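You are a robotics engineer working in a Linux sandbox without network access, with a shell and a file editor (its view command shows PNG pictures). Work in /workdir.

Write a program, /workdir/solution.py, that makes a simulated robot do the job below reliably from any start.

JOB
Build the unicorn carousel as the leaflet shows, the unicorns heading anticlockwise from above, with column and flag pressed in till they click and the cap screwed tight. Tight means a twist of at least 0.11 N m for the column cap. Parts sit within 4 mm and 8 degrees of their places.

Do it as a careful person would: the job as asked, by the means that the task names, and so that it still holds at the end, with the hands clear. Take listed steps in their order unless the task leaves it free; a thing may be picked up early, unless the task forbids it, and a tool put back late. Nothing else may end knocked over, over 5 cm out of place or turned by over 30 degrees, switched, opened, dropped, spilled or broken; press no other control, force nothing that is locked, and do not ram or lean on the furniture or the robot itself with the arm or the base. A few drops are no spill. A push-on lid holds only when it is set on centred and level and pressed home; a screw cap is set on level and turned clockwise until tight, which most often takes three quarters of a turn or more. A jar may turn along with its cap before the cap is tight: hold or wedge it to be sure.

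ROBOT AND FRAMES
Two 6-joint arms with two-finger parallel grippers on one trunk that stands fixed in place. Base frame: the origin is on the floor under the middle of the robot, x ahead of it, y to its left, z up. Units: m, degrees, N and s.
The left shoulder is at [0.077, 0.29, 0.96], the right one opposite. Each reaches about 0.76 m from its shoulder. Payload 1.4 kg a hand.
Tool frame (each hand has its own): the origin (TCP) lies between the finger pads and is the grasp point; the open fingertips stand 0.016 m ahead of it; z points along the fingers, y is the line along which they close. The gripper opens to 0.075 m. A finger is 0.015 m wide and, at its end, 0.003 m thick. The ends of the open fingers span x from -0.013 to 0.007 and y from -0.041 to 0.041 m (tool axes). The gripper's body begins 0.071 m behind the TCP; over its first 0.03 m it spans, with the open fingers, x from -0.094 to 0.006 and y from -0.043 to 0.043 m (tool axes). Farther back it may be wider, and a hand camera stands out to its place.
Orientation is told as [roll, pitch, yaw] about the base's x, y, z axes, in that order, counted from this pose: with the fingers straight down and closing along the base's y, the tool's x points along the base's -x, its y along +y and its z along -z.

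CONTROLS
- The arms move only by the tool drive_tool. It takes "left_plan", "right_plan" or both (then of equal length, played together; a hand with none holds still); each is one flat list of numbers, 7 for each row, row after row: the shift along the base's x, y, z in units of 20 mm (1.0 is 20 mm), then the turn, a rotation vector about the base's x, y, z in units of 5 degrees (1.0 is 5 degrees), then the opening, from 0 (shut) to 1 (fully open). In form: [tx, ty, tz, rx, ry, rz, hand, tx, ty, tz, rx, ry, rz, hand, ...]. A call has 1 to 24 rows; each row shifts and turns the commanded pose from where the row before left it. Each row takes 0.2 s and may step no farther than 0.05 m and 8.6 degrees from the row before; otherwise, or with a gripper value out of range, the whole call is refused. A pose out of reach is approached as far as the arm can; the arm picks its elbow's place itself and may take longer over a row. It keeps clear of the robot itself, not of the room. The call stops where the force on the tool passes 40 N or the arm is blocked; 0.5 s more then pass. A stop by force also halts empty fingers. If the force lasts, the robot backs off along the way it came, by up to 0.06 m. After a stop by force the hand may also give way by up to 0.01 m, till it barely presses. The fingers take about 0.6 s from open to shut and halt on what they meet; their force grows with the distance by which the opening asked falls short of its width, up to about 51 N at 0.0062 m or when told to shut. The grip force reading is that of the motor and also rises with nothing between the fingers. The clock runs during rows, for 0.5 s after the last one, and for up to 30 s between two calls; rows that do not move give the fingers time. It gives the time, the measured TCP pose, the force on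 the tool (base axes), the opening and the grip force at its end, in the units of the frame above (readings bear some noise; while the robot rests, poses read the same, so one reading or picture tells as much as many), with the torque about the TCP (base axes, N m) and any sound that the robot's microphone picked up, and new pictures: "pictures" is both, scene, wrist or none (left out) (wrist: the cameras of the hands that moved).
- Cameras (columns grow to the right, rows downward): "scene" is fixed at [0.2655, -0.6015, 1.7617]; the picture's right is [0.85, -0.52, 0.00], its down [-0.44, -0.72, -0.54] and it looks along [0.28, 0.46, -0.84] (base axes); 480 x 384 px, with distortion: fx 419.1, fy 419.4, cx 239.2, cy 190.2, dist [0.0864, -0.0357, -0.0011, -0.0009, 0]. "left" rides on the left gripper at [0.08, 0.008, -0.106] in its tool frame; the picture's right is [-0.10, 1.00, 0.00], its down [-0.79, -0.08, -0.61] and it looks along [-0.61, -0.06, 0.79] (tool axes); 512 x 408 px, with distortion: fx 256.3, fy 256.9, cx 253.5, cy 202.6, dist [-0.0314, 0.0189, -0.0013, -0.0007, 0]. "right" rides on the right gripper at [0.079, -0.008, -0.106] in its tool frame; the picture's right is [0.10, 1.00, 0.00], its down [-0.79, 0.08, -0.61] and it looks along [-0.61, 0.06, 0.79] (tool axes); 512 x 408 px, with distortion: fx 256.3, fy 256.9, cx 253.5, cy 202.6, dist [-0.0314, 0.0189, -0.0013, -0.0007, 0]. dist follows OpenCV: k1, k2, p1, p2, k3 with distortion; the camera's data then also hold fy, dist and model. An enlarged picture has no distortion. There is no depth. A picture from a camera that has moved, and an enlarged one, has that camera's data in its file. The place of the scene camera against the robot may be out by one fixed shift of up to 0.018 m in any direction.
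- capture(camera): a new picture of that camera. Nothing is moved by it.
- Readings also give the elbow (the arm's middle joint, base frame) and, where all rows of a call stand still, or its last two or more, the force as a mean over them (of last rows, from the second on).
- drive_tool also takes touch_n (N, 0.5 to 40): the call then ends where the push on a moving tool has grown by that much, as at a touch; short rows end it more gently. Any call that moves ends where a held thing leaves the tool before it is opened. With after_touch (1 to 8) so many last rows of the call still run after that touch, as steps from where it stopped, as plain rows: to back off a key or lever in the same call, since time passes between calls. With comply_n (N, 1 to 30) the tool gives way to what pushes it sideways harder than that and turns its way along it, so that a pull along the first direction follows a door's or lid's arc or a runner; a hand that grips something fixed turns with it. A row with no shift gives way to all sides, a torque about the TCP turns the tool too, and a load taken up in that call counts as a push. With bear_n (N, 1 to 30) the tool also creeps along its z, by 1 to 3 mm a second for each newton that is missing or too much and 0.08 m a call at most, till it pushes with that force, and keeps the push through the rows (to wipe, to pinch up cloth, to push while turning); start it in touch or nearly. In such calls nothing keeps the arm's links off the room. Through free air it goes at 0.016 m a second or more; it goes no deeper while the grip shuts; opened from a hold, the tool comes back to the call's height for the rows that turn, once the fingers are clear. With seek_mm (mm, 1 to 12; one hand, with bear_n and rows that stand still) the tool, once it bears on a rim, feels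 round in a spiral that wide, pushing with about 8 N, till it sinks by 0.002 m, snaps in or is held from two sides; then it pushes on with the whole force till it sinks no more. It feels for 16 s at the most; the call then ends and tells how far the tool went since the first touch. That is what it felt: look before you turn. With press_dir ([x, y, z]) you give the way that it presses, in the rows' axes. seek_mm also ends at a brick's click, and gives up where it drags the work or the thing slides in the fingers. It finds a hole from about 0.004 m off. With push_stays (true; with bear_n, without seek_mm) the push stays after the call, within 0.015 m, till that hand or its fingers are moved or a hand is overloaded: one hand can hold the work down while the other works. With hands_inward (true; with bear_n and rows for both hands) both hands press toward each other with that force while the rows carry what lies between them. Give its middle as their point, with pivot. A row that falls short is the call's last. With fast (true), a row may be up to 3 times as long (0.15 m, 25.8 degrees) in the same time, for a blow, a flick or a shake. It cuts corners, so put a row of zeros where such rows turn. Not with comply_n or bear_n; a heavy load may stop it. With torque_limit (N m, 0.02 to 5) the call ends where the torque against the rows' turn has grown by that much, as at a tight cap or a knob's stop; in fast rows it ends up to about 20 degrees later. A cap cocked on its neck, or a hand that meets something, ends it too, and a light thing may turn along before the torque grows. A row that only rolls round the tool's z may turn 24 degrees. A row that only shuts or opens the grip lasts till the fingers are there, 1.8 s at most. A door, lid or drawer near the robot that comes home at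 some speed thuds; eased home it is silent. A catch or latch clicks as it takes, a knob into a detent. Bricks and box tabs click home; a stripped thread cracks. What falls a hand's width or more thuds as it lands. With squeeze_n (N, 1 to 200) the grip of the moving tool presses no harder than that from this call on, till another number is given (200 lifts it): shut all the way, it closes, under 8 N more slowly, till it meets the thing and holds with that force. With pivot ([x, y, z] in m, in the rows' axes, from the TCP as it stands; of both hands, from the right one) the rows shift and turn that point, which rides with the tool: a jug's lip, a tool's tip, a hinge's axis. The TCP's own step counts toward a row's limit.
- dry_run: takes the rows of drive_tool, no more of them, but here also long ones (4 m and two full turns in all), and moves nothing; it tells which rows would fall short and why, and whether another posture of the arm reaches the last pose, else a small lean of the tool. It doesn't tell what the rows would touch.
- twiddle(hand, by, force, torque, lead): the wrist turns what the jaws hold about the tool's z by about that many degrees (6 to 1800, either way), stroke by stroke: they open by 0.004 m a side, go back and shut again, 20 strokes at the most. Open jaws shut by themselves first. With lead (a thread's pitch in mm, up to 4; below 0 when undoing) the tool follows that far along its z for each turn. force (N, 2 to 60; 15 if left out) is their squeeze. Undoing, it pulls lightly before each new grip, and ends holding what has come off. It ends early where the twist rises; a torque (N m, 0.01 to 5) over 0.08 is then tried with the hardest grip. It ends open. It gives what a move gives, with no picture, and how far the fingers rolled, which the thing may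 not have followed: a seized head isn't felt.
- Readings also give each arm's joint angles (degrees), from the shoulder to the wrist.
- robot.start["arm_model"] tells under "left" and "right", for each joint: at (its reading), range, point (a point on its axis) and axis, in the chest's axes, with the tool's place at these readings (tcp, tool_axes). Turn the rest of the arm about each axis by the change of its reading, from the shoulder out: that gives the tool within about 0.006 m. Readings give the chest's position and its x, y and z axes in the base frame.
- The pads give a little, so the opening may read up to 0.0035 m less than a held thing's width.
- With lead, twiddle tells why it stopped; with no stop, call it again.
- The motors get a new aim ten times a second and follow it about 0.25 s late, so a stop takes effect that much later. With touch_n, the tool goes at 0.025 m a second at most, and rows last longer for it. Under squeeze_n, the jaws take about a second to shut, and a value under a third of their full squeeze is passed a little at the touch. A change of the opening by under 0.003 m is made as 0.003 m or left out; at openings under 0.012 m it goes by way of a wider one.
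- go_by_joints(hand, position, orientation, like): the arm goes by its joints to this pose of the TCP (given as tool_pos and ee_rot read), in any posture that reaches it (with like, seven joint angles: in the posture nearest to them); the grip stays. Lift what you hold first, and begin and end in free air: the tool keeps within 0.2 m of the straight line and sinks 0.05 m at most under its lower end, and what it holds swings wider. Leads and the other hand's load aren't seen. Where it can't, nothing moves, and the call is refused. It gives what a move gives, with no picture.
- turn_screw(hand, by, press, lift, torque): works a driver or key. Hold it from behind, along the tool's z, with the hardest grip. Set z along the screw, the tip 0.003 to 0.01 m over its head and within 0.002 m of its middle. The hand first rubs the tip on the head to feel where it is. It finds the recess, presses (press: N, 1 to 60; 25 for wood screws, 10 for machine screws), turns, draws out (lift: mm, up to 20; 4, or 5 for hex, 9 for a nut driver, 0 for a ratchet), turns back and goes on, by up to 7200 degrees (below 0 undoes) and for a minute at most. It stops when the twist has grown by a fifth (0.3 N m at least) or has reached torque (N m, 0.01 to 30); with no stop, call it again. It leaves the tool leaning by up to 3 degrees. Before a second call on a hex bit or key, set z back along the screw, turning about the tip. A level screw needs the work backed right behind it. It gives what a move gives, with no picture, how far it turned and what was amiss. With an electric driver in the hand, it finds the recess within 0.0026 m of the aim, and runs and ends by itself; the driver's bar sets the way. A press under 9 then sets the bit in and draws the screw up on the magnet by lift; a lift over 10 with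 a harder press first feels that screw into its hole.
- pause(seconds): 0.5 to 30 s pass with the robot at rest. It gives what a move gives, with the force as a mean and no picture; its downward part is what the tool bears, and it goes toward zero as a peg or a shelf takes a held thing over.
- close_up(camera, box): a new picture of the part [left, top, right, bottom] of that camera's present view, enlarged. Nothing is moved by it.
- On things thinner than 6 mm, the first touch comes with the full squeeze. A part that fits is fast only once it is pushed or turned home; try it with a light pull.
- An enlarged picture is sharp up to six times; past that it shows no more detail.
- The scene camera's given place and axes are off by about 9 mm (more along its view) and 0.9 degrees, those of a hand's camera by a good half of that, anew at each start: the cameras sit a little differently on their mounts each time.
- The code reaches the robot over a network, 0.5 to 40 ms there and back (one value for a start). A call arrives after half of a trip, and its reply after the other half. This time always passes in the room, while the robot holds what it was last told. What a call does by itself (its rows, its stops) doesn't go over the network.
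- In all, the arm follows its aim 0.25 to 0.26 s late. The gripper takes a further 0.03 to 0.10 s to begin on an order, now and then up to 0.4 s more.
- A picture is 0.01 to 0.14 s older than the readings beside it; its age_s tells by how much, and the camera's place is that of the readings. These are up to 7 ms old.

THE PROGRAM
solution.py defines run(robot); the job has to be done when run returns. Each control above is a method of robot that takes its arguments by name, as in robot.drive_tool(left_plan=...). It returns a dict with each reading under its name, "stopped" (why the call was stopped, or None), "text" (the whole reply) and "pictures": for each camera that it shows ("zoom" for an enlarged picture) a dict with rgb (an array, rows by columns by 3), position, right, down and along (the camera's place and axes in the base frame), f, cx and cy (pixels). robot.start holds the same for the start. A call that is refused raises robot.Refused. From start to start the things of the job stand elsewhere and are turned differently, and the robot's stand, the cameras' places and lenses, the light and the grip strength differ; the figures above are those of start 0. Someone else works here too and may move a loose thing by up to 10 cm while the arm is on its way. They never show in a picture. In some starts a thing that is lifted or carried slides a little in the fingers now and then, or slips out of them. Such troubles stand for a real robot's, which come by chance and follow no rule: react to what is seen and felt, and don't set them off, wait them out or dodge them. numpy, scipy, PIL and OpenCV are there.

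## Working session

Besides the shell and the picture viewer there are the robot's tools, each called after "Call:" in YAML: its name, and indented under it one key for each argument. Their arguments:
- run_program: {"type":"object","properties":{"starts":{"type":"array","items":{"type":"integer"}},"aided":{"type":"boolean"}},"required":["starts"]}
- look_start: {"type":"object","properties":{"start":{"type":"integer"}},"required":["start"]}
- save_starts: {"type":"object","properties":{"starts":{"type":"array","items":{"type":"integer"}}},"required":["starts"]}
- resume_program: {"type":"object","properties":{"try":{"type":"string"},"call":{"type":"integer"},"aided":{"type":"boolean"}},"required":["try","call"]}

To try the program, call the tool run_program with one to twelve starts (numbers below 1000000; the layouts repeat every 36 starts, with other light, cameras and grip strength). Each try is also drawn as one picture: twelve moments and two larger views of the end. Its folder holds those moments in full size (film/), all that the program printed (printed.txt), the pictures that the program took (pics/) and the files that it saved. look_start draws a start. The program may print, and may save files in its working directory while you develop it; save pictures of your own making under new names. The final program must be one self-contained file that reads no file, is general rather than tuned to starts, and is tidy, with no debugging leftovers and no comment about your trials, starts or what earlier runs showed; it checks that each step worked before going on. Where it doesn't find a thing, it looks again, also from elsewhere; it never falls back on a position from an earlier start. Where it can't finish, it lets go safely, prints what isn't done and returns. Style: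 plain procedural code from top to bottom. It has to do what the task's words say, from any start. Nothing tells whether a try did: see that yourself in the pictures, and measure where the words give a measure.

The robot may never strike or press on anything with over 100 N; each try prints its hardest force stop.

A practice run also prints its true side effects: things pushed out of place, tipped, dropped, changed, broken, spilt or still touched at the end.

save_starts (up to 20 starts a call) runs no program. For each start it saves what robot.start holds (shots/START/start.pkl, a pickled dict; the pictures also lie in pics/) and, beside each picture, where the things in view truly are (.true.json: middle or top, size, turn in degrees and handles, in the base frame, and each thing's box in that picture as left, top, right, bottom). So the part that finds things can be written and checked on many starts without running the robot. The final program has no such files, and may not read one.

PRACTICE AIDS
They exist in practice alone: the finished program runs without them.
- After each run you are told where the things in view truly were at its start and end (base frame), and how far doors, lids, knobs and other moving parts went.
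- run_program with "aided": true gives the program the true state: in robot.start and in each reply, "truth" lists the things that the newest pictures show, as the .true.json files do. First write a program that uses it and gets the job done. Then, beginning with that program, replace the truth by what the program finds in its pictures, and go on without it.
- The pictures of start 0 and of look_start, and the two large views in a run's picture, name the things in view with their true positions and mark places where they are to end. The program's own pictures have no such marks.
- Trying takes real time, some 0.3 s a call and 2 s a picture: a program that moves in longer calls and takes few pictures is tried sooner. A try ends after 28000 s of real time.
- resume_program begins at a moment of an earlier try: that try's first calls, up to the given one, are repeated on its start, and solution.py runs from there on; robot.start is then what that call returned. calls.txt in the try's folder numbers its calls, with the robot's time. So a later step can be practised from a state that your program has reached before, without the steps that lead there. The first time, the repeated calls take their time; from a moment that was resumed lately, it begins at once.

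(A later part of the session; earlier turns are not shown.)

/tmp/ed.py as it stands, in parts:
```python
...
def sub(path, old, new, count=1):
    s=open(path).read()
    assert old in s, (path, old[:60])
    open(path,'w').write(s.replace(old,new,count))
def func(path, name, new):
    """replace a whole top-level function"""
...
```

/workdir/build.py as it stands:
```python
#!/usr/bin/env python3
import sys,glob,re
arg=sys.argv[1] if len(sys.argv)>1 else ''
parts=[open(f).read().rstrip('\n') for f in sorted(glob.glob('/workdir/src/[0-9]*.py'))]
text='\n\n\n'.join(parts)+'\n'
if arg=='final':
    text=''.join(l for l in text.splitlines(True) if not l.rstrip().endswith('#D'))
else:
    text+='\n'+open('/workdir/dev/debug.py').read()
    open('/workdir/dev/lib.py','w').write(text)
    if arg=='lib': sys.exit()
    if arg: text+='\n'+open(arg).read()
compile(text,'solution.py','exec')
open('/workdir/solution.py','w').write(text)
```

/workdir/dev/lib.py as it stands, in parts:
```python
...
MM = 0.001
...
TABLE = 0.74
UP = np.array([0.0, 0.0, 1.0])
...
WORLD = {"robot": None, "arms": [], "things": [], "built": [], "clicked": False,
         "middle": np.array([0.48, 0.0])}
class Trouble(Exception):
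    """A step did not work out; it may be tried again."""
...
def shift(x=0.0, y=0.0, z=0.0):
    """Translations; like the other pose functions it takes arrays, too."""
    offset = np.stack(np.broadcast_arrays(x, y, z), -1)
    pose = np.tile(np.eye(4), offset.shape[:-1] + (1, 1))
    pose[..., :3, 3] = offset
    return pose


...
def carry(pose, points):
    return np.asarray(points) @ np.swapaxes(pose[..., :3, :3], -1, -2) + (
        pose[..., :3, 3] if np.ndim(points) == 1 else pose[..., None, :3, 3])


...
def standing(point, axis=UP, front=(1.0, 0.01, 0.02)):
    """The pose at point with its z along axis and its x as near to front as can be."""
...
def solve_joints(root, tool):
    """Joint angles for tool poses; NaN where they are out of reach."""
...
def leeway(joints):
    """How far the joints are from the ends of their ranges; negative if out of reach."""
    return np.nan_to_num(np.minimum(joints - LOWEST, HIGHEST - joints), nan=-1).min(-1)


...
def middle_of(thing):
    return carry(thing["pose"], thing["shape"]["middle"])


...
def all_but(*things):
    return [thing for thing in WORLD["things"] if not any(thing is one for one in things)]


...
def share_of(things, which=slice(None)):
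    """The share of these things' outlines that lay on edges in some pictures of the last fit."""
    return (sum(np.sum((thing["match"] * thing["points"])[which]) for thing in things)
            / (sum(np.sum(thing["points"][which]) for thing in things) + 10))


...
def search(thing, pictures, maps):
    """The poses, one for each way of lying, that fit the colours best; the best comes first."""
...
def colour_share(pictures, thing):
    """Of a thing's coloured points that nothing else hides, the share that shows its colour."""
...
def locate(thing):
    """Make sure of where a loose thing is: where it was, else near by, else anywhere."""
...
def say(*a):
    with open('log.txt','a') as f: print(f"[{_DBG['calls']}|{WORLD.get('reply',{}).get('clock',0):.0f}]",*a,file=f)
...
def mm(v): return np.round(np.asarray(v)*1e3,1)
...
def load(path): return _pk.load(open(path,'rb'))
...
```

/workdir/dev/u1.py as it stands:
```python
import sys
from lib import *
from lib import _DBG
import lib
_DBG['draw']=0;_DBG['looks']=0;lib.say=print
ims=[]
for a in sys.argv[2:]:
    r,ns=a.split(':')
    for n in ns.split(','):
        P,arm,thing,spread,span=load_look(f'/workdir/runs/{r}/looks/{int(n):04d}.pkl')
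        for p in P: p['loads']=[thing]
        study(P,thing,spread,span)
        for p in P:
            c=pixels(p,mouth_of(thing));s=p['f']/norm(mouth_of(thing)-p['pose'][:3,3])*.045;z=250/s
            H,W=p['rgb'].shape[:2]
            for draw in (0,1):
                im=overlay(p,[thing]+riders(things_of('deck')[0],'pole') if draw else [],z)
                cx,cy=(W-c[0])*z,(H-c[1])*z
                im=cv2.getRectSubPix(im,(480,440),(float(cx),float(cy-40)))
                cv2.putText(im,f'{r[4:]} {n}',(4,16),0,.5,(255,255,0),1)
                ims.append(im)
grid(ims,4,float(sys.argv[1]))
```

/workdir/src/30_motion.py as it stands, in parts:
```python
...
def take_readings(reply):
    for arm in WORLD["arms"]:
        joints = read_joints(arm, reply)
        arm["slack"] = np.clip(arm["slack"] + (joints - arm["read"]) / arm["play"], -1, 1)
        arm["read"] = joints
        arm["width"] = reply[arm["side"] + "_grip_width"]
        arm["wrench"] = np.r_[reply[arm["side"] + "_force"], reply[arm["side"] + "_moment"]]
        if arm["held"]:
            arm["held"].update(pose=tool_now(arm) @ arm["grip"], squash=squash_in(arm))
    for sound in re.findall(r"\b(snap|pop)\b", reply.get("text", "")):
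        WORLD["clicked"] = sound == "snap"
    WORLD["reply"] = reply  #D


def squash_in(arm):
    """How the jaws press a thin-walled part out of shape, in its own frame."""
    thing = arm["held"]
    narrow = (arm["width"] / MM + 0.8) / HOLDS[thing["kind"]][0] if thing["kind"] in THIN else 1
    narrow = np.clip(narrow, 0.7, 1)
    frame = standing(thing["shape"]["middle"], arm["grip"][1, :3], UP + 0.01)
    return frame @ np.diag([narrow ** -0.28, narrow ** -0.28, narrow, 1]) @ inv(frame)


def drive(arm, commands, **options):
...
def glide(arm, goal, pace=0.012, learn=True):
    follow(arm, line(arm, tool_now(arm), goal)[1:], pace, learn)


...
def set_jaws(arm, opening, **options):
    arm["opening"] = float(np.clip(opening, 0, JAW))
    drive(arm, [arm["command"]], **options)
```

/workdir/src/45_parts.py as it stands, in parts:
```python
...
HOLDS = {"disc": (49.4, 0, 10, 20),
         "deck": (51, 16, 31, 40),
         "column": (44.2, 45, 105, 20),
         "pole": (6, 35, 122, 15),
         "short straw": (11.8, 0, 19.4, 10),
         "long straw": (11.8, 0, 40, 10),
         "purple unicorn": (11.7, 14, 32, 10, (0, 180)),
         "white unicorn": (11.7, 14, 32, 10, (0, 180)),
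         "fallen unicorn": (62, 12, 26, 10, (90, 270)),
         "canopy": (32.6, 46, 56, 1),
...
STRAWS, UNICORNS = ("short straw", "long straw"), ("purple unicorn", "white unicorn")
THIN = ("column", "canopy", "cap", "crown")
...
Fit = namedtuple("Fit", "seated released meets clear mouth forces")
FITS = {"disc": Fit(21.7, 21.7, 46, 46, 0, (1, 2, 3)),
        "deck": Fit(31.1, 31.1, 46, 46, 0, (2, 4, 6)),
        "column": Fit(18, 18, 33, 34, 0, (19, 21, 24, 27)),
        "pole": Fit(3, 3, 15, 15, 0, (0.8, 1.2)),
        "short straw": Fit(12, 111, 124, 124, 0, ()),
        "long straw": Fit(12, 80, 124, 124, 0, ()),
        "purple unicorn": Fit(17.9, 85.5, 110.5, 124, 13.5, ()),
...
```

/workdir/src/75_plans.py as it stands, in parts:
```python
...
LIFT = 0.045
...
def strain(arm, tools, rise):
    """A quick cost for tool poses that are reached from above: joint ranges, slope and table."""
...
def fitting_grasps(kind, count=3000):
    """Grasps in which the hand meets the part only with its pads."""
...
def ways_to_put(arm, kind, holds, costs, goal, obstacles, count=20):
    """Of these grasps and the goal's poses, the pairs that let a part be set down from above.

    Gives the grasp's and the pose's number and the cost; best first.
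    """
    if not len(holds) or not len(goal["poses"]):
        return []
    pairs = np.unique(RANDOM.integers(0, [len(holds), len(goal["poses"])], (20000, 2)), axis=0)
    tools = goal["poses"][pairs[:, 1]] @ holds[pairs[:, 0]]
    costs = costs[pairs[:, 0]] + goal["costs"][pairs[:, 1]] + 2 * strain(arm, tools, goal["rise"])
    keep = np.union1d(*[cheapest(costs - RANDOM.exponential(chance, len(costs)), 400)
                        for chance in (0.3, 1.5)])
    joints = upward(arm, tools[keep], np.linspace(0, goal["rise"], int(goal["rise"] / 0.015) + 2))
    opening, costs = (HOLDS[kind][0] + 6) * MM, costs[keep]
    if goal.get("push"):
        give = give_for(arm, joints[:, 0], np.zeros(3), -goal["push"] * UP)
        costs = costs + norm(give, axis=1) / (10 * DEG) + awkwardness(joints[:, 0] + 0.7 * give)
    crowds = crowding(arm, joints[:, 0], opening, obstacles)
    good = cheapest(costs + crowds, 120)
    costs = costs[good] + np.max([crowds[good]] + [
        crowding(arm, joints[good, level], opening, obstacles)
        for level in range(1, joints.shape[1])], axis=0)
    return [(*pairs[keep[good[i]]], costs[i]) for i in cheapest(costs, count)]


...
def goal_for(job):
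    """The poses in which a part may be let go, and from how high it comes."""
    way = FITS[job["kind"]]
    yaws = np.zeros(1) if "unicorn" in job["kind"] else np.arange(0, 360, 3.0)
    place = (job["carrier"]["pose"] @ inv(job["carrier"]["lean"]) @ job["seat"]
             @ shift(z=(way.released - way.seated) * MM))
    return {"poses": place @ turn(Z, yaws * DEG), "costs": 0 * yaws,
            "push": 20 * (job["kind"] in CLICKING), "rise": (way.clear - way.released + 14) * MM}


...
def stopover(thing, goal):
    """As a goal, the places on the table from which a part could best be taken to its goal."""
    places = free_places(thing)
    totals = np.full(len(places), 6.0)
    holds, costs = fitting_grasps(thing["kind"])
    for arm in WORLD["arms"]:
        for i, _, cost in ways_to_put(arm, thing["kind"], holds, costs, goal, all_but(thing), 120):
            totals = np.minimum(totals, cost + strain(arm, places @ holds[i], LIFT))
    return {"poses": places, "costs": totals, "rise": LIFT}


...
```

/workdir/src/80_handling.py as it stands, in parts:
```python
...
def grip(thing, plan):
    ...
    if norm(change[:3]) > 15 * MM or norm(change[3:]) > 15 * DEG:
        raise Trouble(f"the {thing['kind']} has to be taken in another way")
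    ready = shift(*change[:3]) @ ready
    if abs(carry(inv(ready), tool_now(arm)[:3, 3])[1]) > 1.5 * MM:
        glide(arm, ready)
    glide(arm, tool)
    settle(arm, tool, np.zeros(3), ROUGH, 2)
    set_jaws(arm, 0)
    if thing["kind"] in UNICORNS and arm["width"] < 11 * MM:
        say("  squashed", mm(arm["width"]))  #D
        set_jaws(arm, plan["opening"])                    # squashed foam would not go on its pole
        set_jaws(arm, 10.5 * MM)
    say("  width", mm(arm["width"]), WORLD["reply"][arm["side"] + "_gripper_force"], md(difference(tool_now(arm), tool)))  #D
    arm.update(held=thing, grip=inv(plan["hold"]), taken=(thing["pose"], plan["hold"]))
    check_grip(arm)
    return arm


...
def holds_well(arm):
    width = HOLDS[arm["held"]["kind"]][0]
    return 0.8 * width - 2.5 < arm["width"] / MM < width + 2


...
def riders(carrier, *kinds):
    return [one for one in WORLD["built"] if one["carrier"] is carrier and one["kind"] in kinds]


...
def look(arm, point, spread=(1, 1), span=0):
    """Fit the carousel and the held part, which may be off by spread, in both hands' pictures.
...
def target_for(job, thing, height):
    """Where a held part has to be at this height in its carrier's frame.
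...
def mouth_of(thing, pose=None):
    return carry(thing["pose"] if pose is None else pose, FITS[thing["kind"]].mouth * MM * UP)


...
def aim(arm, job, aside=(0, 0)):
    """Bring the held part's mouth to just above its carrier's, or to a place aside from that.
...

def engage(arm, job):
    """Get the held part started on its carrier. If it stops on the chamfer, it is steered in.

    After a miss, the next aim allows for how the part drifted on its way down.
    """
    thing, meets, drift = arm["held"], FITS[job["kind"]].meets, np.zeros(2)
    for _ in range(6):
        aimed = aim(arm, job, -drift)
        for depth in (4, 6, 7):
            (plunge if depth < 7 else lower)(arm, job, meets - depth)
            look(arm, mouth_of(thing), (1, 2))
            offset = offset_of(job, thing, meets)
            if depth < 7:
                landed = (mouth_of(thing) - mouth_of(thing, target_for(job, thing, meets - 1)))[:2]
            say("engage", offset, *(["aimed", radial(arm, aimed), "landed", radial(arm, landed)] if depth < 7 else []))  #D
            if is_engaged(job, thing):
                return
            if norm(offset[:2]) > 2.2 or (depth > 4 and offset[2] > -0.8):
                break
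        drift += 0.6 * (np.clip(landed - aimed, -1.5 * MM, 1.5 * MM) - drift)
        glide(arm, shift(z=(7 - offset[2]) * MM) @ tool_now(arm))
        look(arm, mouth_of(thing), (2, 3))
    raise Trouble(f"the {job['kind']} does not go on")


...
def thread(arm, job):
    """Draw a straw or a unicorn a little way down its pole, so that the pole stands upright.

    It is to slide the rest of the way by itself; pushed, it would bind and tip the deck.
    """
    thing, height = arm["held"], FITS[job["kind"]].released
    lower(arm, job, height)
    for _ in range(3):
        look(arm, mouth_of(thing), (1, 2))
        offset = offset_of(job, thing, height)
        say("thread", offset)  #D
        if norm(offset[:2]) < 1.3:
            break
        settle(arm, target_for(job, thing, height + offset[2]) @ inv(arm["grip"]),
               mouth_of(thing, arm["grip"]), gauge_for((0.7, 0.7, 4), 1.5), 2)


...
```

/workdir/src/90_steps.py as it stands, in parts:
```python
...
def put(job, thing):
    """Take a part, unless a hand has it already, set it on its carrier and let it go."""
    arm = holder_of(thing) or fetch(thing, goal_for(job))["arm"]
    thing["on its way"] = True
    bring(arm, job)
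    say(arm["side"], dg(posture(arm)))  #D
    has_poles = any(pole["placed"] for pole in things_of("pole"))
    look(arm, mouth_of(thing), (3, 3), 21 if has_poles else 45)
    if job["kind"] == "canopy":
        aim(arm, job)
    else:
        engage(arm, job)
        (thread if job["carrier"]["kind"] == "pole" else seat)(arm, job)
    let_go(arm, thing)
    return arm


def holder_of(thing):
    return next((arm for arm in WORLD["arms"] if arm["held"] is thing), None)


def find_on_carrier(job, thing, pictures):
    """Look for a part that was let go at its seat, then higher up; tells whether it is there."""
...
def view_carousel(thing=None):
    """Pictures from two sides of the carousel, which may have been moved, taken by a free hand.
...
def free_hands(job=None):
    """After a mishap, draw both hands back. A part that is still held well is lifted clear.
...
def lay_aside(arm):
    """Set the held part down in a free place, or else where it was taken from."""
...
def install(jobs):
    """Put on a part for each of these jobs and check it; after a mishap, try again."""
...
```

```bash
cd /workdir && sed -i 's/\*\.045;z=250/*float(os.environ.get("R",".045"));z=250/; s/^import sys/import sys,os/' dev/u1.py && R=.06 ./py u1.py .8 069_start2:591,636,639,643 >/dev/null
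```

```text
(no output)
```

View /tmp/a.png

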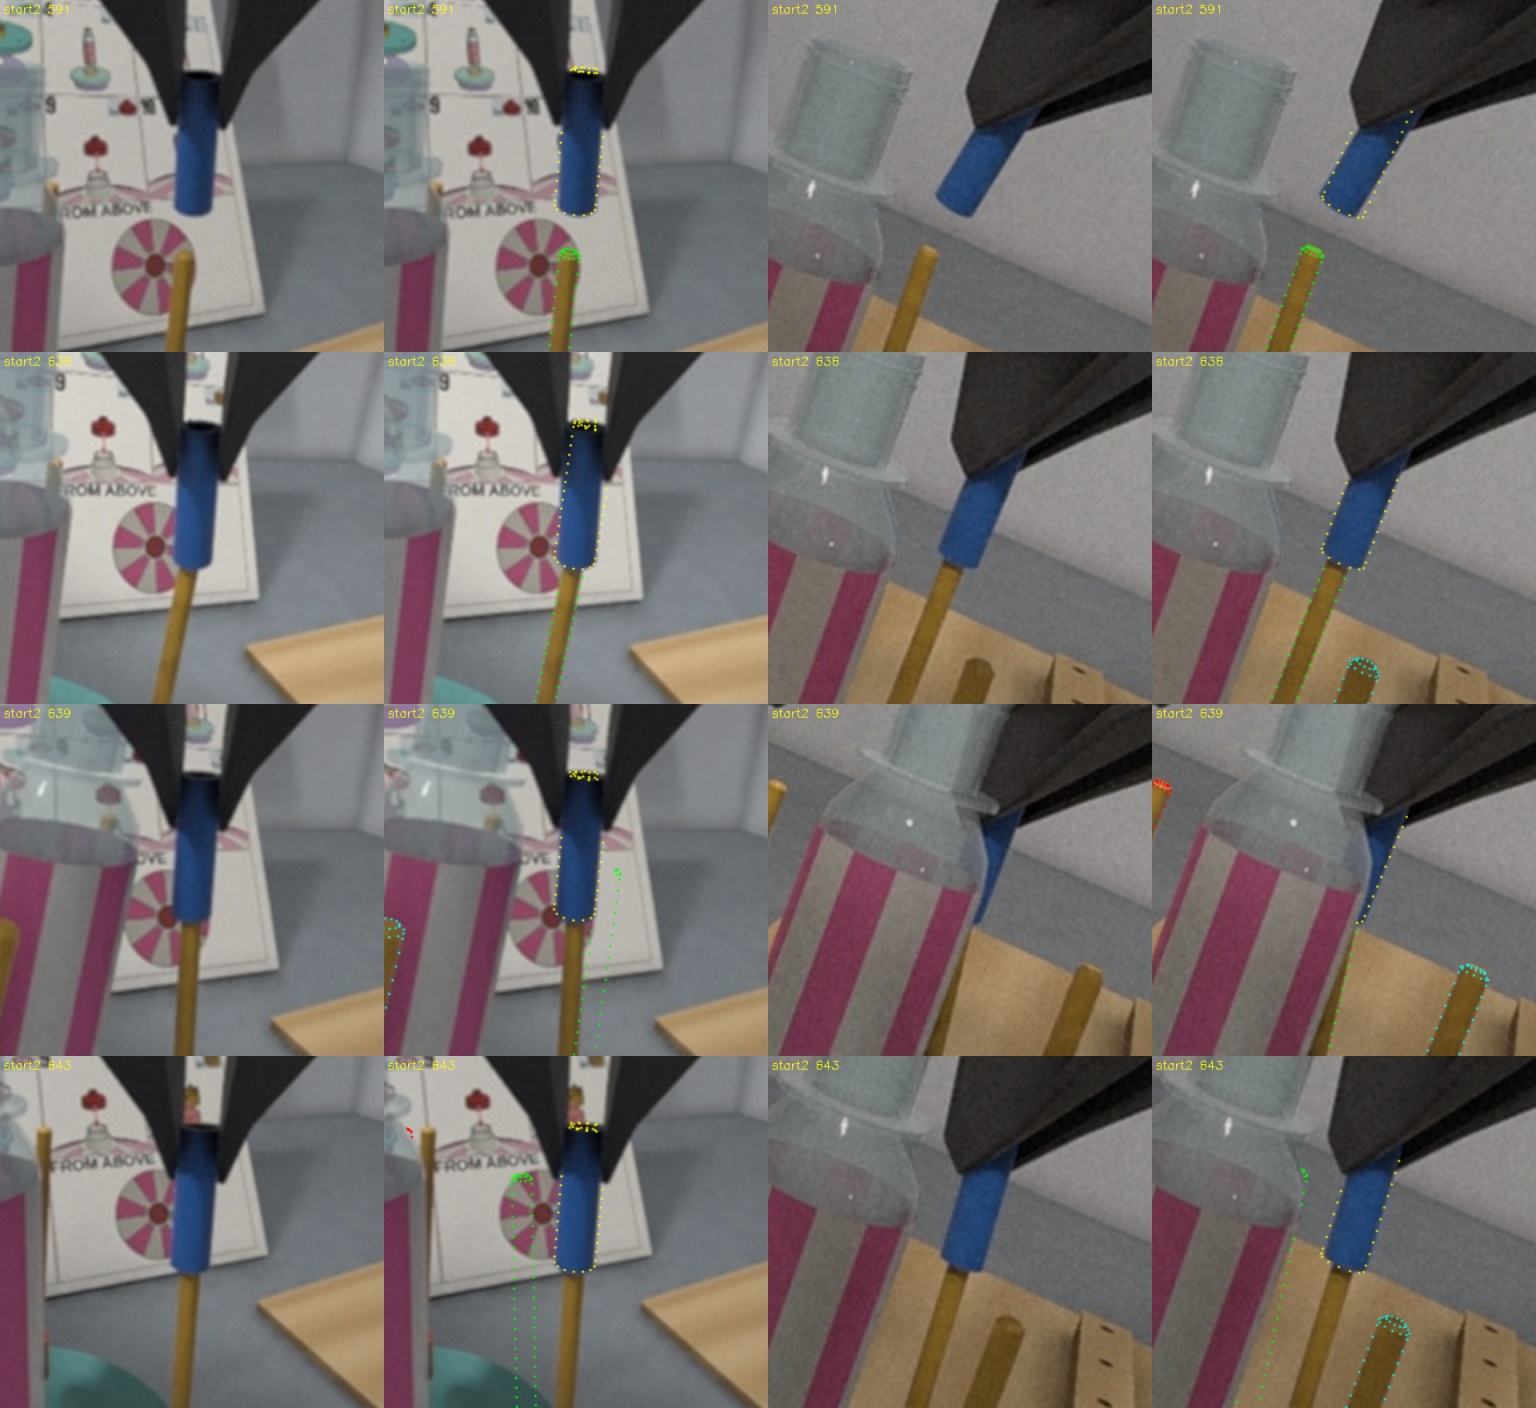

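```bash
cd /workdir && cat > dev/u4.py <<'EOF'
import sys,glob,pickle,os,re
from lib import *
for d in sorted(glob.glob('/workdir/runs/06[689]_start*')):
    row=[]
    L=open(d+'/log.txt').read().splitlines()
    th={}
    for l in L:
        if l.startswith('[') and re.search(r'\] thread',l): th[int(l[1:].split('|')[0])]=l.split('thread')[1]
    for f in sorted(glob.glob(d+'/looks/*.pkl')):
        D=pickle.load(open(f,'rb'));P,arm,thing,spread,span=D['args'];n=int(os.path.basename(f)[:4])
        if not thing or 'straw' not in thing['kind'] or isinstance(spread,str): 
            if row: print(*row);row=[]
            continue
        if not row:
            h=inv(arm['grip']);row=[d[14:17]+d[23:],n,thing['kind'][:3],'tcp z',mm(h[2,3]),'w']
        w=f"{arm['width']*1e3:.1f}"
        if w not in row[-1:]: row.append(w)
        if n in th and 'T' not in row: row+=['T',th[n]]
    if row: print(*row)
EOF
./py u4.py | cut -c1-130
```

```text
06812 427 sho tcp z 19.9 w 10.3 10.6 T  [11.03 19.54 27.12] 10.6
06812 481 sho tcp z 20.5 w 10.8 10.6 T  [ 9.    0.89 26.3 ] 10.6
06812 521 lon tcp z 20.6 w 10.6 T  [-1.55 -0.07  3.81] 10.6
06812 580 lon tcp z 29.0 w 10.8 T  [0.12 1.09 0.2 ]
06813 507 sho tcp z 17.2 w 11.2 T  [-0.27 -1.07 -0.02]
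06813 541 lon tcp z 39.0 w 10.7 T  [ 0.4  -0.47 -1.94]
06813 571 sho tcp z 17.7 w 10.9 T  [ 0.62  2.51 -0.04] 10.9
06813 603 lon tcp z 34.1 w 9.9 T  [1.41 0.36 5.25] 9.9
06816 452 lon tcp z 35.6 w 10.2 T  [-1.3  -0.44  0.66] 10.2
06816 487 sho tcp z 16.9 w 10.5 T  [ 0.06 -0.32  2.55]
06816 537 lon tcp z 35.2 w 10.2 T  [1.42 0.9  2.87] 10.2
06816 568 sho tcp z 17.8 w 10.2 T  [ 5.59 -2.99 23.11] 10.2
06817 600 lon tcp z 35.7 w 10.8 T  [-0.16 -0.4   0.58]
06817 654 sho tcp z 16.8 w 10.6 T  [-1.34 -2.17  4.03] 10.6
06817 705 lon tcp z 30.1 w 10.6 T  [-0.   -1.98  2.45] 10.6
06817 747 sho tcp z 17.9 w 10.2 T  [-1.03  1.68  2.67] 10.2
06911 475 sho tcp z 19.2 w 10.6 T  [ 0.12  0.6  -1.47]
06911 506 lon tcp z 30.0 w 10.6 T  [0.74 1.58 0.64] 10.6
06911 539 lon tcp z 37.1 w 10.6 T  [-2.14  2.21  0.58] 10.6
06911 579 sho tcp z 18.2 w 10.3 T  [1.75 2.16 7.63] 10.3
06915 460 lon tcp z 28.2 w 10.3 T  [-0.62 -1.02  1.54]
06915 494 sho tcp z 20.9 w 10.4 T  [0.78 0.13 0.39]
06915 524 lon tcp z 28.6 w 10.6 10.4 T  [0.06 0.84 1.48]
06915 555 sho tcp z 20.0 w 11.0 T  [-1.09  1.94 -1.68] 11.0
06918 464 sho tcp z 18.0 w 10.5 T  [0.52 0.51 1.02]
06918 496 sho tcp z 13.7 w 10.5 T  [ 0.65 -0.62 -1.69]
06918 559 lon tcp z 21.9 w 10.1 T  [-0.59  0.29 -0.23]
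06918 588 lon tcp z 36.9 w 10.5 T  [-0.9   0.13 -0.34]
06919 598 sho tcp z 18.0 w 10.0 T  [-0.82 -2.02  2.68] 10.0
06919 630 lon tcp z 28.4 w 11.1 10.8 T  [0.69 1.3  2.47] 10.8
06919 659 lon tcp z 30.7 w 10.3 T  [ 0.44 10.37 22.18] 10.3
06919 704 sho tcp z 17.5 w 10.5 T  [ 0.31  1.13 -6.53]
0692 491 sho tcp z 18.3 w 10.4 10.7 T  [-0.78  0.67  1.69]
0692 518 sho tcp z 17.3 w 10.7 T  [ 1.07 -0.87 -6.24] 10.7
0692 556 lon tcp z 29.0 w 10.7 T  [0.15 0.71 0.63]
0692 591 lon tcp z 35.0 w 10.4 T  [ -6.02 -15.65  30.64] 10.4
0692 679 lon tcp z 18.5 w 10.4 T  [0.2  1.47 5.04] 10.4
0694 696 lon tcp z 31.7 w 10.7 T  [3.03 0.26 1.8 ] 10.7
0694 737 sho tcp z 21.5 w 10.6 10.4 T  [-0.38 -0.07 -1.64]
0694 773 lon tcp z 42.7 w 10.6 T  [0.84 0.8  1.53]
0694 815 sho tcp z 19.3 w 10.2 T  [ 3.3  -2.59 -3.96] 10.2
```

```bash
cd /workdir && ./lg 069_start15 'axle|spin found|settled|gap' 150 545 584 | cut -c1-150 | head -60; ls runs/069_start15/looks | awk '$1>"0550" && $1<"0585"' | tr '\n' ' '
```

```text
[546|1096] take short straw left share 0.77 colours 0.94 [-4.  -1.9  0. ][ 0.22  0.24 -0.02]
[550|1105]   width 11.0 10.0 [ 0.  -1.3  0.6][-1.62 -0.37 -0.71]
[553|1115] watch seen 0.92 0.97 across 0.97 [-208.8 -165.5  117.7]
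[553|1115] left [-16.68   5.38 120.33  14.52  33.75  32.39]
[555|1115] look short straw [0.93 0.69] [30 16] [-0.2  1.1 -1.8][ 3.23  1.63 -0.  ]
[555|1115]   poles 0.79[ 1.  -0.6] 0.83[-0.  -0.1] 0.86[ 0. -0.] 0.86[0.  0.2]
[555|1115] aim 0 [  0.5  -1.8 -11.9][-2.22 -1.63 -0.02]
[559|1121] look short straw [0.97 0.72] [30 18] [0.3 0.  0.3][0.3  0.18 0.  ]
[559|1121]   poles 0.82[ 0.8 -0.5] 0.81[-0.  -0.1] 0.86[-0. -0.] 0.92[0.1 0.1]
[559|1121] aim 1 [-0.4 -0.3  0.5][-0.45 -0.65 -0.01]
[560|1124] plunge -2.9 [ 0.    0.72 -0.    0.06  0.01  0.  ] [-1.9   0.5   1.4  -0.01 -0.08 -0.01]
[562|1124] look short straw [0.97 0.72] [30 18] [-0.1  0.1 -0. ][ 0.63  0.05 -0.01]
[562|1124]   poles 0.81[ 0.8 -0.5] 0.84[-0.  -0.1] 0.86[-0.  -0.1] 0.91[0.  0.1]
[562|1124] engage [ 0.33  0.35 -2.65] aimed [0.3 0.5] landed [-0.1  0.5]
[563|1127] lower 0.0 -2.0 [-1.8  0.4 -2. ][0.13 0.46 0.01] [-0.2  -0.1   3.1   0.12  0.02  0.01]
[565|1127] look short straw [0.97 0.67] [31 21] [ 0.2 -0.6 -0.1][ 0.46 -0.07 -0.01]
[565|1127]   poles 0.81[ 0.8 -0.4] 0.84[-0.  -0.2] 0.87[ 0.  -0.1] 0.91[-0.9  0.5]
[565|1127] thread [-1.09  1.94 -1.68]
[568|1130] look short straw [0.97 0.64] [31 22] [ 0.1 -0.3 -0. ][ 0.23  0.03 -0.  ]
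[568|1130]   poles 0.84[ 0.7 -0.3] 0.81[-0.  -0.3] 0.86[ 0.1 -0.1] 0.91[-0.1  0.4]
[568|1130] thread [-0.09  0.46 -0.44]
[569|1132] EVENT left ['heard: thud']
[572|1135] look short straw [0.   0.89] [ 0 36] [0.4 1.  0.3][-1.52  0.86  0.02]
[572|1135]   poles 0.81[ 1.3 -0.8] 0.83[-0.  -0.1] 0.84[-0.2 -0.5] 0.82[0.5 0.2]
[572|1135] ON share 0.70 colours 0.12 of 0.12 [0.4 1.  0.3][-1.52  0.86  0.02]
[572|1135] look short straw [0.11 0.26] [19 27] [ 2.5 -0.9  3.9][4.28 3.58 0.06]
[572|1135]   poles 0.81[ 1.4 -0.8] 0.83[-0.1 -0. ] 0.85[-0.2 -0.5] 0.77[0.5 0.4]
[572|1135] ON share 0.16 colours 0.12 of 0.12 [ 2.5 -1.  17.9][4.28 3.58 0.06]
[572|1135] look short straw [0.46 0.27] [41 56] [-0.7 -2.9 -7. ][ 3.6  -1.55 -0.  ]
[572|1135]   poles 0.80[ 1.5 -0.9] 0.83[-0.  0.] 0.85[-0.3 -0.5] 0.77[0.6 0.3]
[572|1135] ON share 0.32 colours 0.00 of 0.12 [ -0.8  -3.2 105. ][ 3.6  -1.55 -0.  ]
[572|1135] TIPPED share 0.39 colours 0.00 [  3.42  -1.75 -10.92] 11.71
[572|1135] MISHAP the short straw is not in its place
[580|1158]   poles 0.69[ 0.2 -0.2] 0.75[-0.  0.] 0.80[-0.1 -0.2] 0.81[ 0.2 -0.2]
[580|1158] look short straw [0.77 0.78] [30 32] [ 0.5 -0.4 -0.1][0.38 0.5  0.  ]
[580|1158]   poles 0.69[ 0.2 -0.2] 0.73[-0.  0.] 0.82[-0.  -0.2] 0.82[ 0.2 -0.1]
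[580|1158] ON share 0.67 colours 0.48 of 0.51 [ 0.5 -0.4 -0.1][0.38 0.5  0.  ]
[580|1158] saved w11
[580|1158] saved s07
[580|1158] choose white unicorn 3.3 0.0
[580|1158] PUT white unicorn real 819
[580|1158] plan white unicorn left 3.1
[583|1177] take white unicorn left share 0.68 colours 0.88 [1.1 1.5 1.1][-0.62  0.02  0.27]
0555.pkl 0559.pkl 0562.pkl 0565.pkl 0568.pkl 0572.pkl 0580.pkl 0583.pkl 
```

```bash
cd /workdir && grep -n "def leeway" -A8 src/20_arm.py && grep -n "def locate" -B1 -A45 src/70_search.py && grep -n "def colour_share" -A22 src/70_search.py && grep -n "def spot" -A40 src/70_search.py | head -70; grep -n "def is_there" -A12 src/70_search.py
```

```text
50:def leeway(joints):
51-    """How far the joints are from the ends of their ranges; negative if out of reach."""
52-    return np.nan_to_num(np.minimum(joints - LOWEST, HIGHEST - joints), nan=-1).min(-1)
53-
54-
55-def jacobian(frames, point):
56-    """How a point that rides on the tool shifts and turns with each joint."""
57-    axes = np.stack([frames[..., i, :3, axis] for i, axis in enumerate(JOINT_AXES)], -2)
58-    shifts = np.cross(axes, point[..., None, :] - frames[..., :6, :3, 3])
273-
274:def locate(thing):
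275-    """Make sure of where a loose thing is: where it was, else near by, else anywhere."""
276-    if is_there(thing):
277-        return
278-    centre, offsets = middle_of(thing), np.arange(-0.15, 0.16, 0.05)
279-    if not (spot(thing, survey([nearer_arm(centre)], centre[0] + offsets, centre[1] + offsets, 3))
280-            or spot(thing, survey_table())):
281-        raise Trouble(f"the {thing['kind']} is not to be found")
282-
283-
284-def best_pictures(pictures, thing, count=5):
285-    return sorted(pictures, key=lambda picture: -len(drawn(picture, thing)[0]))[:count]
286-
287-
288-def find_large(kind, pictures):
289-    """Find something large in the survey's pictures, and in more of them if need be."""
290-    thing = new_thing(kind, np.eye(4))
291-    for needed in (0.7, 0.65, 0.6, 0.55, 0.5):
292-        for pose in search(thing, pictures, evidence(pictures, thing)):
293-            thing["pose"] = pose
294-            share = refine(thing, best_pictures(pictures, thing), variants(thing, pose), 0.012)
295-            say(kind, f"{share:.2f}", mm(middle_of(thing)))  #D
296-            if share > needed:
297-                thing["sure"] = True
298-                return
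299-            if needed < 0.68:
300-                pictures += views_of(thing)
301-    raise Trouble(f"the {kind} is not to be found")
302-
303-
304-def find_small(kind, pictures):
305-    thing = new_thing(kind, np.eye(4))
306-    for _ in range(2):
307-        if spot(thing, pictures):
308-            return
309-        pictures += survey_table()
310-    raise Trouble(f"the {kind} is not to be found")
311-
312-
313-def stock_boards(pictures):
314-    """Tell the two boards apart and put in the poles and unicorns that stand on them."""
315-    shape = SHAPES["unicorn board"]
316-    maps = evidence(pictures, {"kind": "unicorn board", "shape": shape})
317-    stable = max(things_of("board"), key=lambda board: support(
318-        pictures, maps, shape, board["pose"] @ turn(Z, np.arange(4) * 90 * DEG)).sum(1).max())
319-    for board in things_of("board"):
179:def colour_share(pictures, thing):
180-    """Of a thing's coloured points that nothing else hides, the share that shows its colour."""
181-    others, hits = [one for one in all_but(thing) if one["sure"]], [0]
182-    for picture, (colour, local) in itertools.product(pictures, thing["shape"]["paint"]):
183-        points, eye = carry(thing["pose"], local), picture["pose"][:3, 3]
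184-        seen = ~(hidden_by_balls(picture["hands"], points, eye)
185-                 | hidden_by_things(others, points, eye))
186-        shown = sample(np.float32(coloured(picture, colour, 0.1)), pixels(picture, points)[None])
187-        hits.extend(shown[0, seen])
188-    return np.mean(hits)
189-
190-
191-def recognise(thing, pictures):
192-    """Find a thing's exact pose in close pictures; tells whether it is there."""
193-    looked(pictures, pictures[0]["arm"], thing, "recognise", 0)  #D
194-    maps, before = evidence(pictures, thing), thing["pose"]
195-    share = refit(thing, pictures) if thing["sure"] else 0
196-    for _ in range(2):
197-        if share < 0.77:
198-            guesses = [variant for pose in search(thing, pictures, maps)
199-                       for variant in variants(thing, pose)]
200-            refine(thing, pictures, guesses + [thing["pose"]])
201-            share = refit(thing, pictures)
261:def spot(thing, pictures):
262-    """Look closely at the likeliest places of a thing in these pictures, till it is found."""
263-    decoys, before = [], thing["pose"]
264-    for _ in range(3):
265-        for pose in search(thing, pictures, evidence(pictures, thing, decoys))[:1]:
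266-            thing.update(pose=pose, sure=False)
267-            if is_there(thing):
268-                return True
269-            decoys.append(dict(thing))
270-            thing["pose"] = before
271-    return False
272-
273-
274-def locate(thing):
275-    """Make sure of where a loose thing is: where it was, else near by, else anywhere."""
276-    if is_there(thing):
277-        return
278-    centre, offsets = middle_of(thing), np.arange(-0.15, 0.16, 0.05)
279-    if not (spot(thing, survey([nearer_arm(centre)], centre[0] + offsets, centre[1] + offsets, 3))
280-            or spot(thing, survey_table())):
281-        raise Trouble(f"the {thing['kind']} is not to be found")
282-
283-
284-def best_pictures(pictures, thing, count=5):
285-    return sorted(pictures, key=lambda picture: -len(drawn(picture, thing)[0]))[:count]
286-
287-
288-def find_large(kind, pictures):
289-    """Find something large in the survey's pictures, and in more of them if need be."""
290-    thing = new_thing(kind, np.eye(4))
291-    for needed in (0.7, 0.65, 0.6, 0.55, 0.5):
292-        for pose in search(thing, pictures, evidence(pictures, thing)):
293-            thing["pose"] = pose
294-            share = refine(thing, best_pictures(pictures, thing), variants(thing, pose), 0.012)
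295-            say(kind, f"{share:.2f}", mm(middle_of(thing)))  #D
296-            if share > needed:
297-                thing["sure"] = True
298-                return
299-            if needed < 0.68:
300-                pictures += views_of(thing)
301-    raise Trouble(f"the {kind} is not to be found")
254:def is_there(thing):
255-    try:
256-        return recognise(thing, views_of(thing))
257-    except NoWay:
258-        return False
259-
260-
261-def spot(thing, pictures):
262-    """Look closely at the likeliest places of a thing in these pictures, till it is found."""
263-    decoys, before = [], thing["pose"]
264-    for _ in range(3):
265-        for pose in search(thing, pictures, evidence(pictures, thing, decoys))[:1]:
266-            thing.update(pose=pose, sure=False)
```

```bash
cd /workdir && cat > dev/u5.py <<'EOF'
import glob,re,numpy as np
for d in sorted(glob.glob('/workdir/runs/06[89]_start*')):
    v=[];step=''
    for l in open(d+'/log.txt'):
        if 'PUT' in l: step=l
        if ' poles ' in l and ('straw' in step or 'unicorn' in step):
            n=int(l[1:].split('|')[0]);s=[float(x) for x in re.findall(r'(\d\.\d\d)\[',l)]
            v+=[(x,n) for x in s]
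    v=np.array(v)
    if len(v): print(d[14:],len(v),np.histogram(v[:,0],[0,.2,.3,.4,.5,.6,1])[0],[(float(a),int(b)) for a,b in v[v[:,0]<.4][:8]])
EOF
./py u5.py
```

```text
068_start12 236 [  0   0   1   0   1 234] [(0.3, 440)]
068_start13 200 [  0   0   0   0   0 200] []
068_start16 264 [  2   0   0   0   1 261] [(0.0, 596), (0.0, 600)]
068_start17 220 [  0   0   0   0   1 219] []
069_start11 540 [  2   0   4   5   3 526] [(0.33, 480), (0.0, 483), (0.33, 486), (0.38, 489), (0.33, 539), (0.0, 544)]
069_start15 552 [  0   0   0   1   1 550] []
069_start18 452 [  1   0   2   0   9 440] [(0.0, 588), (0.39, 594), (0.39, 651)]
069_start19 212 [  0   0   1   1   4 206] [(0.31, 704)]
069_start2 320 [ 17  28   5   1   5 264] [(0.18, 643), (0.17, 653), (0.17, 653), (0.15, 653), (0.26, 660), (0.25, 660), (0.25, 660), (0.22, 660)]
069_start4 228 [  0   0   1   2   3 222] [(0.39, 713)]
```

```bash
cd /workdir && cat > /tmp/e.py <<'EOF'
import sys;sys.path.insert(0,'dev')
from ed import *
sub('src/45_parts.py','''         "short straw": (11.8, 0, 19.4, 10),
         "long straw": (11.8, 0, 40, 10),
         "purple unicorn": (11.7, 14, 32, 10, (0, 180)),
         "white unicorn": (11.7, 14, 32, 10, (0, 180)),
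         "fallen unicorn": (62, 12, 26, 10, (90, 270)),''','''         "short straw": (11.8, 0, 19.4, 2),
         "long straw": (11.8, 0, 40, 2),
         "purple unicorn": (11.7, 14, 32, 1.5, (0, 180)),
         "white unicorn": (11.7, 14, 32, 1.5, (0, 180)),
         "fallen unicorn": (62, 12, 26, 3, (90, 270)),''')
sub('src/45_parts.py','"long straw": Fit(12, 80,','"long straw": Fit(12, 104,')
func('src/30_motion.py','squash_in','''def squash_in(arm):
    """How the jaws press foam or a thin wall out of shape, in its own frame; a wall bulges."""
    thing, thin = arm["held"], arm["held"]["kind"] in THIN
    narrow = np.clip((arm["width"] / MM + 0.8 * thin) / HOLDS[thing["kind"]][0], 0.7, 1)
    narrow = narrow if thin or thing["kind"] in UNICORNS else 1
    bulge = narrow ** (-0.28 * thin)
    frame = standing(thing["shape"]["middle"], arm["grip"][1, :3], UP + 0.01)
    return frame @ np.diag([bulge, bulge, narrow, 1]) @ inv(frame)
''')
sub('src/80_handling.py','''    if thing["kind"] in UNICORNS and arm["width"] < 11 * MM:
        say("  squashed", mm(arm["width"]))  #D
        set_jaws(arm, plan["opening"])                    # squashed foam would not go on its pole
        set_jaws(arm, 10.5 * MM)
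''','''    for least in (10.7, 10.5, 10.2, 9.8) if thing["kind"] in UNICORNS else ():
        if arm["width"] > least * MM:                     # squashed foam would not go on its pole
            break
        say("  squashed", mm(arm["width"]))  #D
        set_jaws(arm, plan["opening"])
        set_jaws(arm, 0)
''')
sub('src/80_handling.py','0.8 * width - 2.5 <','0.7 * width - 1.5 <')
sub('src/80_handling.py','''def engage(arm, job):''','''def peek(arm, job):
    """Hold a unicorn to one side for a look, since it hides its pole from the hand's camera."""
    thing = arm["held"]
    tool = target_for(job, thing, FITS[job["kind"]].meets + 14) @ shift(y=-0.02) @ inv(arm["grip"])
    if leeway(solve_joints(arm["root"], tool)) > 0:
        glide(arm, tool)
        look(arm, mouth_of(thing) @ np.diag([1, 1, 1]), (2, 3))


def engage(arm, job):''')
sub('src/80_handling.py','mouth_of(thing) @ np.diag([1, 1, 1]), (2, 3))','mouth_of(thing), (2, 3))')
sub('src/80_handling.py','''    for _ in range(6):
        aimed = aim(arm, job, -drift)''','''    for _ in range(6):
        if job["kind"] in UNICORNS:
            peek(arm, job)
        aimed = aim(arm, job, -drift)''')
sub('src/80_handling.py','''        if norm(offset[:2]) < 1.3:
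            break''','''        if norm(offset[:2]) < 1.3 or offset[2] > 8:
            break''')
sub('src/75_plans.py','''    opening, costs = (HOLDS[kind][0] + 6) * MM, costs[keep]
''','''    opening, costs = (HOLDS[kind][0] + 6) * MM, costs[keep]
    obstacles = [{**one, "pose": one["pose"] @ inv(one["lean"])} if one is goal.get("carrier")
                 else one for one in obstacles]           # the part will draw its pole upright
''')
sub('src/75_plans.py','''"costs": 0 * yaws,
''','''"costs": 0 * yaws, "carrier": job["carrier"],
''')
sub('src/75_plans.py','''    totals = np.full(len(places), 6.0)
    holds, costs = fitting_grasps(thing["kind"])
    for arm in WORLD["arms"]:
        for i, _, cost in ways_to_put(arm, thing["kind"], holds, costs, goal, all_but(thing), 120):
            totals = np.minimum(totals, cost + strain(arm, places @ holds[i], LIFT))
    return {"poses": places, "costs": totals, "rise": LIFT}''','''    holds, costs = fitting_grasps(thing["kind"])
    totals = [cost + strain(arm, places @ holds[i], LIFT) for arm in WORLD["arms"] for i, _, cost
              in ways_to_put(arm, thing["kind"], holds, costs, goal, all_but(thing), 120)]
    if not totals:
        raise Trouble(f"the place of the {thing['kind']} cannot be reached")
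    return {"poses": places, "costs": np.min(totals, axis=0).clip(None, 6), "rise": LIFT}''')
sub('src/90_steps.py','''    if job["kind"] == "canopy":
        aim(arm, job)
    else:''','''    if is_missing(job["carrier"]):
        raise Trouble(f"the pole for the {job['kind']} is not to be seen")
    if job["kind"] == "canopy":
        aim(arm, job)
    else:''')
sub('src/90_steps.py','''def holder_of(thing):''','''def is_missing(carrier):
    """Whether this is a pole that the last pictures should have shown, but did not."""
    return carrier["kind"] == "pole" and sum(carrier["points"]) > 50 and share_of([carrier]) < 0.35


def holder_of(thing):''')
func('src/90_steps.py','recover','''def replace_pole(pole):
    """Put back a pole that has come out of its hole, and the straw that was on it."""
    parts = [pole] + riders(pole, *STRAWS)
    WORLD["built"] = [one for one in WORLD["built"] if not any(one is part for part in parts)]
    for part in parts:
        part.update({"placed": False, "sure": False, "on its way": False, "lean": np.eye(4),
                     "pose": shift(*middle_of(part)[:2], TABLE)})
    for part in parts:
        locate(part)
        install([{key: part[key] for key in ("kind", "carrier", "seat")}])


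def recover(job, thing, regrip):
    """Find out where things are after a mishap; tells whether the part is on its carrier."""
    free_hands(job)
    if holder_of(thing) and regrip:
        lay_aside(holder_of(thing))
    last, released = thing["pose"], thing.get("on its way") and not holder_of(thing)
    if released:
        thing.update(pose=target_for(job, thing, FITS[job["kind"]].seated), sure=False)
    pictures = view_carousel(thing if released else None)
    fallen = is_missing(job["carrier"]) and colour_share(pictures, job["carrier"]) < 0.3
    if released:
        if not fallen and find_on_carrier(job, thing, pictures):
            return True
        thing["pose"] = shift(z=TABLE + 0.02 - carry(last, thing["shape"]["middle"])[2]) @ last
    if holder_of(thing) and fallen:
        lay_aside(holder_of(thing))
    if not holder_of(thing):
        locate(thing)
        thing["on its way"] = False
    if fallen:
        say("POLE LOST")  #D
        replace_pole(job["carrier"])
    return False
''')
EOF
python3 /tmp/e.py && ./build.py lib && ./py u3.py 069_start18/w14 069_start2/w14 | cut -c1-150 | sed -E 's/\{[^}]*\}//g' && ./py u1.py 1 069_start11:753
```

```text
069_start18/w14 [('base', array([ 352.2, -106. ,  740.7]), np.float64(0.04)), ('purple unicorn', array([ 318.4, -150.3,  792.9]), np.float64(0.53)), (
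-170.0 left reach 48/630 found 17 6.7  right reach 106/400 found 20 6.8 {'stand': np.float64(0.21)
-136.0 left reach 57/630 found 20 7.4  right reach 50/400 found 20 6.6 {'pole': np.float64
-102.0 left reach 0/630 found 0 0.0  right reach 52/400 found 20 6.6 
-68.0 left reach 35/630 found 20 6.9  right reach 60/400 found 20 6.6 
-34.0 left reach 51/630 found 20 6.5  right reach 115/400 found 20 7.0 
0.0 left reach 57/630 found 20 6.4  right reach 118/400 found 20 6.7 
34.0 left reach 62/630 found 20 6.7  right reach 70/400 found 20 6.7 
68.0 left reach 78/630 found 20 9.5  right reach 64/400 found 20 6.6 
102.0 left reach 212/630 found 20 5.2  right reach 63/400 found 20 6.6 
136.0 left reach 56/630 found 20 6.5  right reach 120/400 found 20 6.5 
170.0 left reach 48/630 found 20 6.5  right reach 131/400 found 20 6.8 
069_start2/w14 [('base', array([507.8, -62.7, 741.9]), np.float64(0.05)), ('purple unicorn', array([ 471.8, -105.9,  792.9]), np.float64(0.12)), ('whi
-170.0 left reach 0/900 found 0 0.0  right reach 46/400 found 20 6.7 
-136.0 left reach 45/900 found 20 6.7  right reach 87/400 found 20 7.1 
-102.0 left reach 45/900 found 20 6.7  right reach 63/400 found 20 8.9 
-68.0 left reach 39/900 found 20 6.7  right reach 57/400 found 20 6.6 
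-34.0 left reach 16/900 found 16 7.6  right reach 54/400 found 20 6.5 
0.0 left reach 0/900 found 0 0.0  right reach 48/400 found 20 6.6 
34.0 left reach 16/900 found 14 9.2  right reach 49/400 found 20 7.2 
68.0 left reach 144/900 found 20 1.9  right reach 0/400 found 0 0.0 
102.0 left reach 227/900 found 20 1.2  right reach 51/400 found 20 7.1 
136.0 left reach 248/900 found 20 1.4  right reach 41/400 found 20 6.7 
170.0 left reach 0/900 found 0 0.0  right reach 46/400 found 20 6.7 
  axle 0.77 0.79 [288 316] base [-0.   0.2  1.4][-0.    0.01  0.  ] cam [-0.   0.4 -0.7][ 0.14 -0.02  0.04] deck [0.14 0.17]
  spin found -2 [372. 366. 332. 178.]
look white unicorn [0.68 0.45] [127 104] [-0.  0.  0.][-0.01  0.05 -0.25]
  poles 0.83[-0.1  0.2] 0.79[ 0.  -0.3] 0.84[-0.1 -0.1] 0.88[0.  0.6]
```

```bash
cd /workdir && sed -i "s/        study(P,thing,spread,span)/        thing['squash']=squash_in(arm) if arm['held'] else np.eye(4);study(P,thing,spread,span);study(P,thing,spread,span)/" dev/u1.py && ./py u1.py 1 069_start11:753,937 | grep look
```

```text
look white unicorn [0.83 0.69] [130 102] [ 1.4  0.3 -0. ][ 0.1   0.28 -0.36]
look white unicorn [0.84 0.69] [129 104] [ 0.  -0.  -0.1][ 0.08 -0.02 -0.01]
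look white unicorn [0.73 0.65] [96 82] [ 0.5  0.6 -0.1][ 0.64 -0.06 -0.43]
look white unicorn [0.73 0.65] [91 81] [-0. -0. -0.][ 0.09 -0.06 -0.17]
```

View /tmp/a.png

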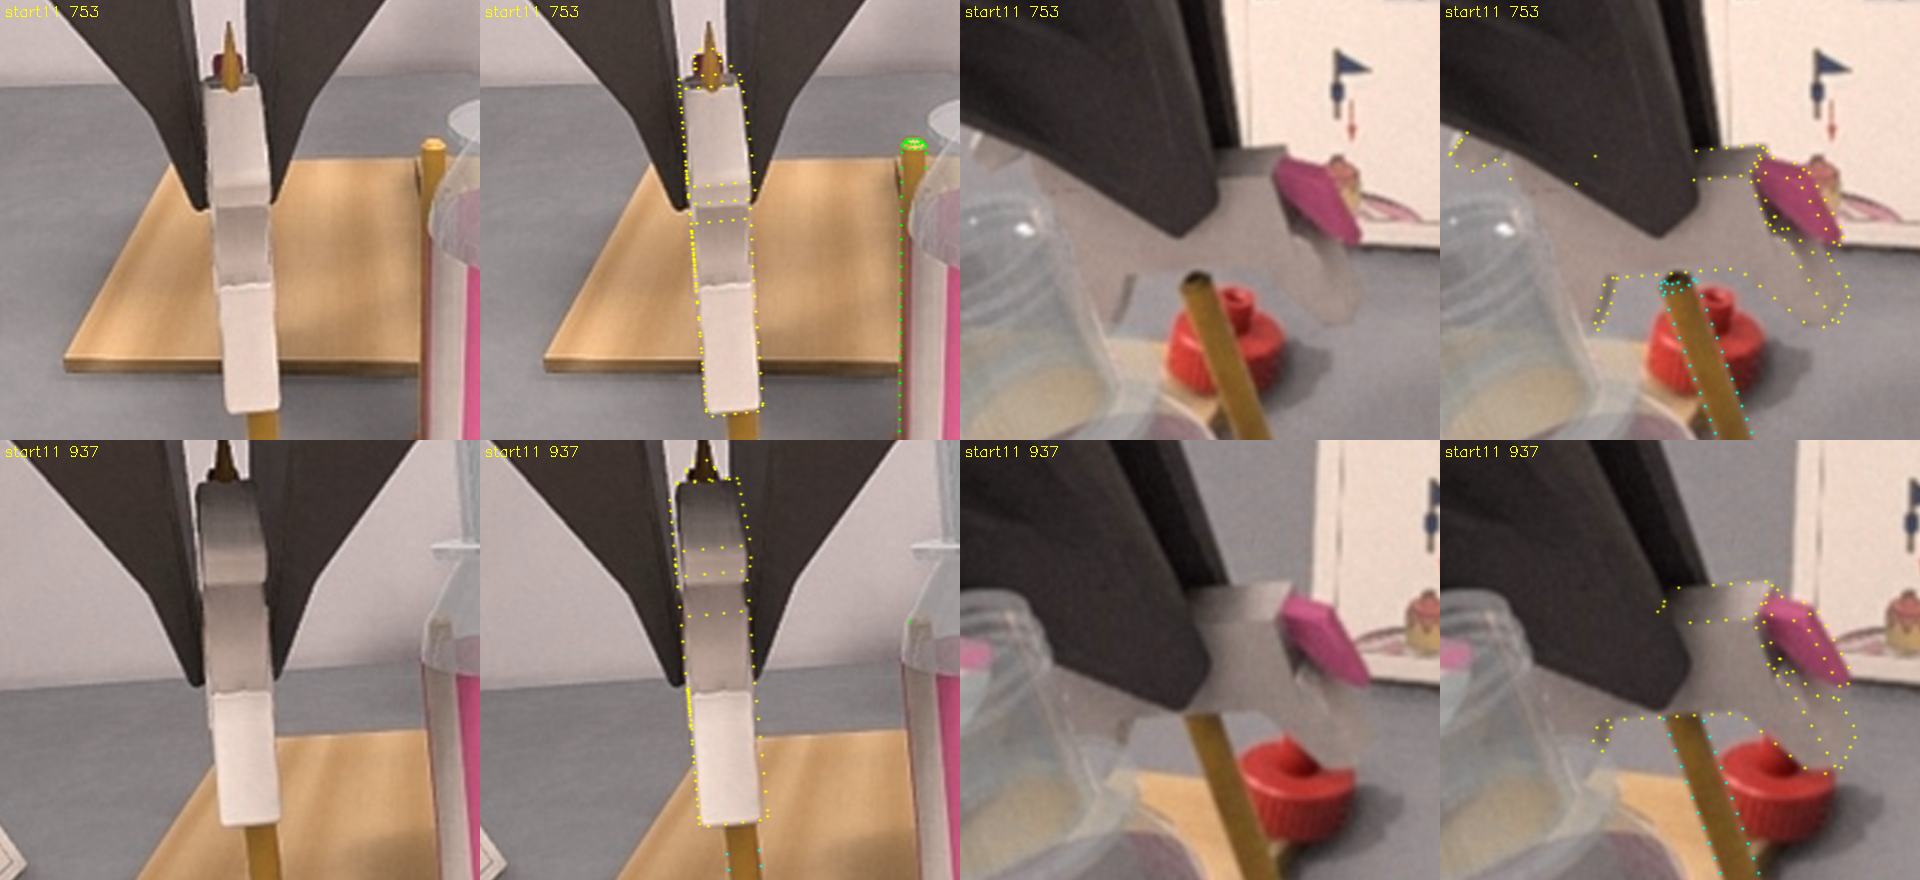

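```bash
cd /workdir && ./build.py && awk 'length>100 && !/#D/' src/*.py | head
```

```text
(no output)
```

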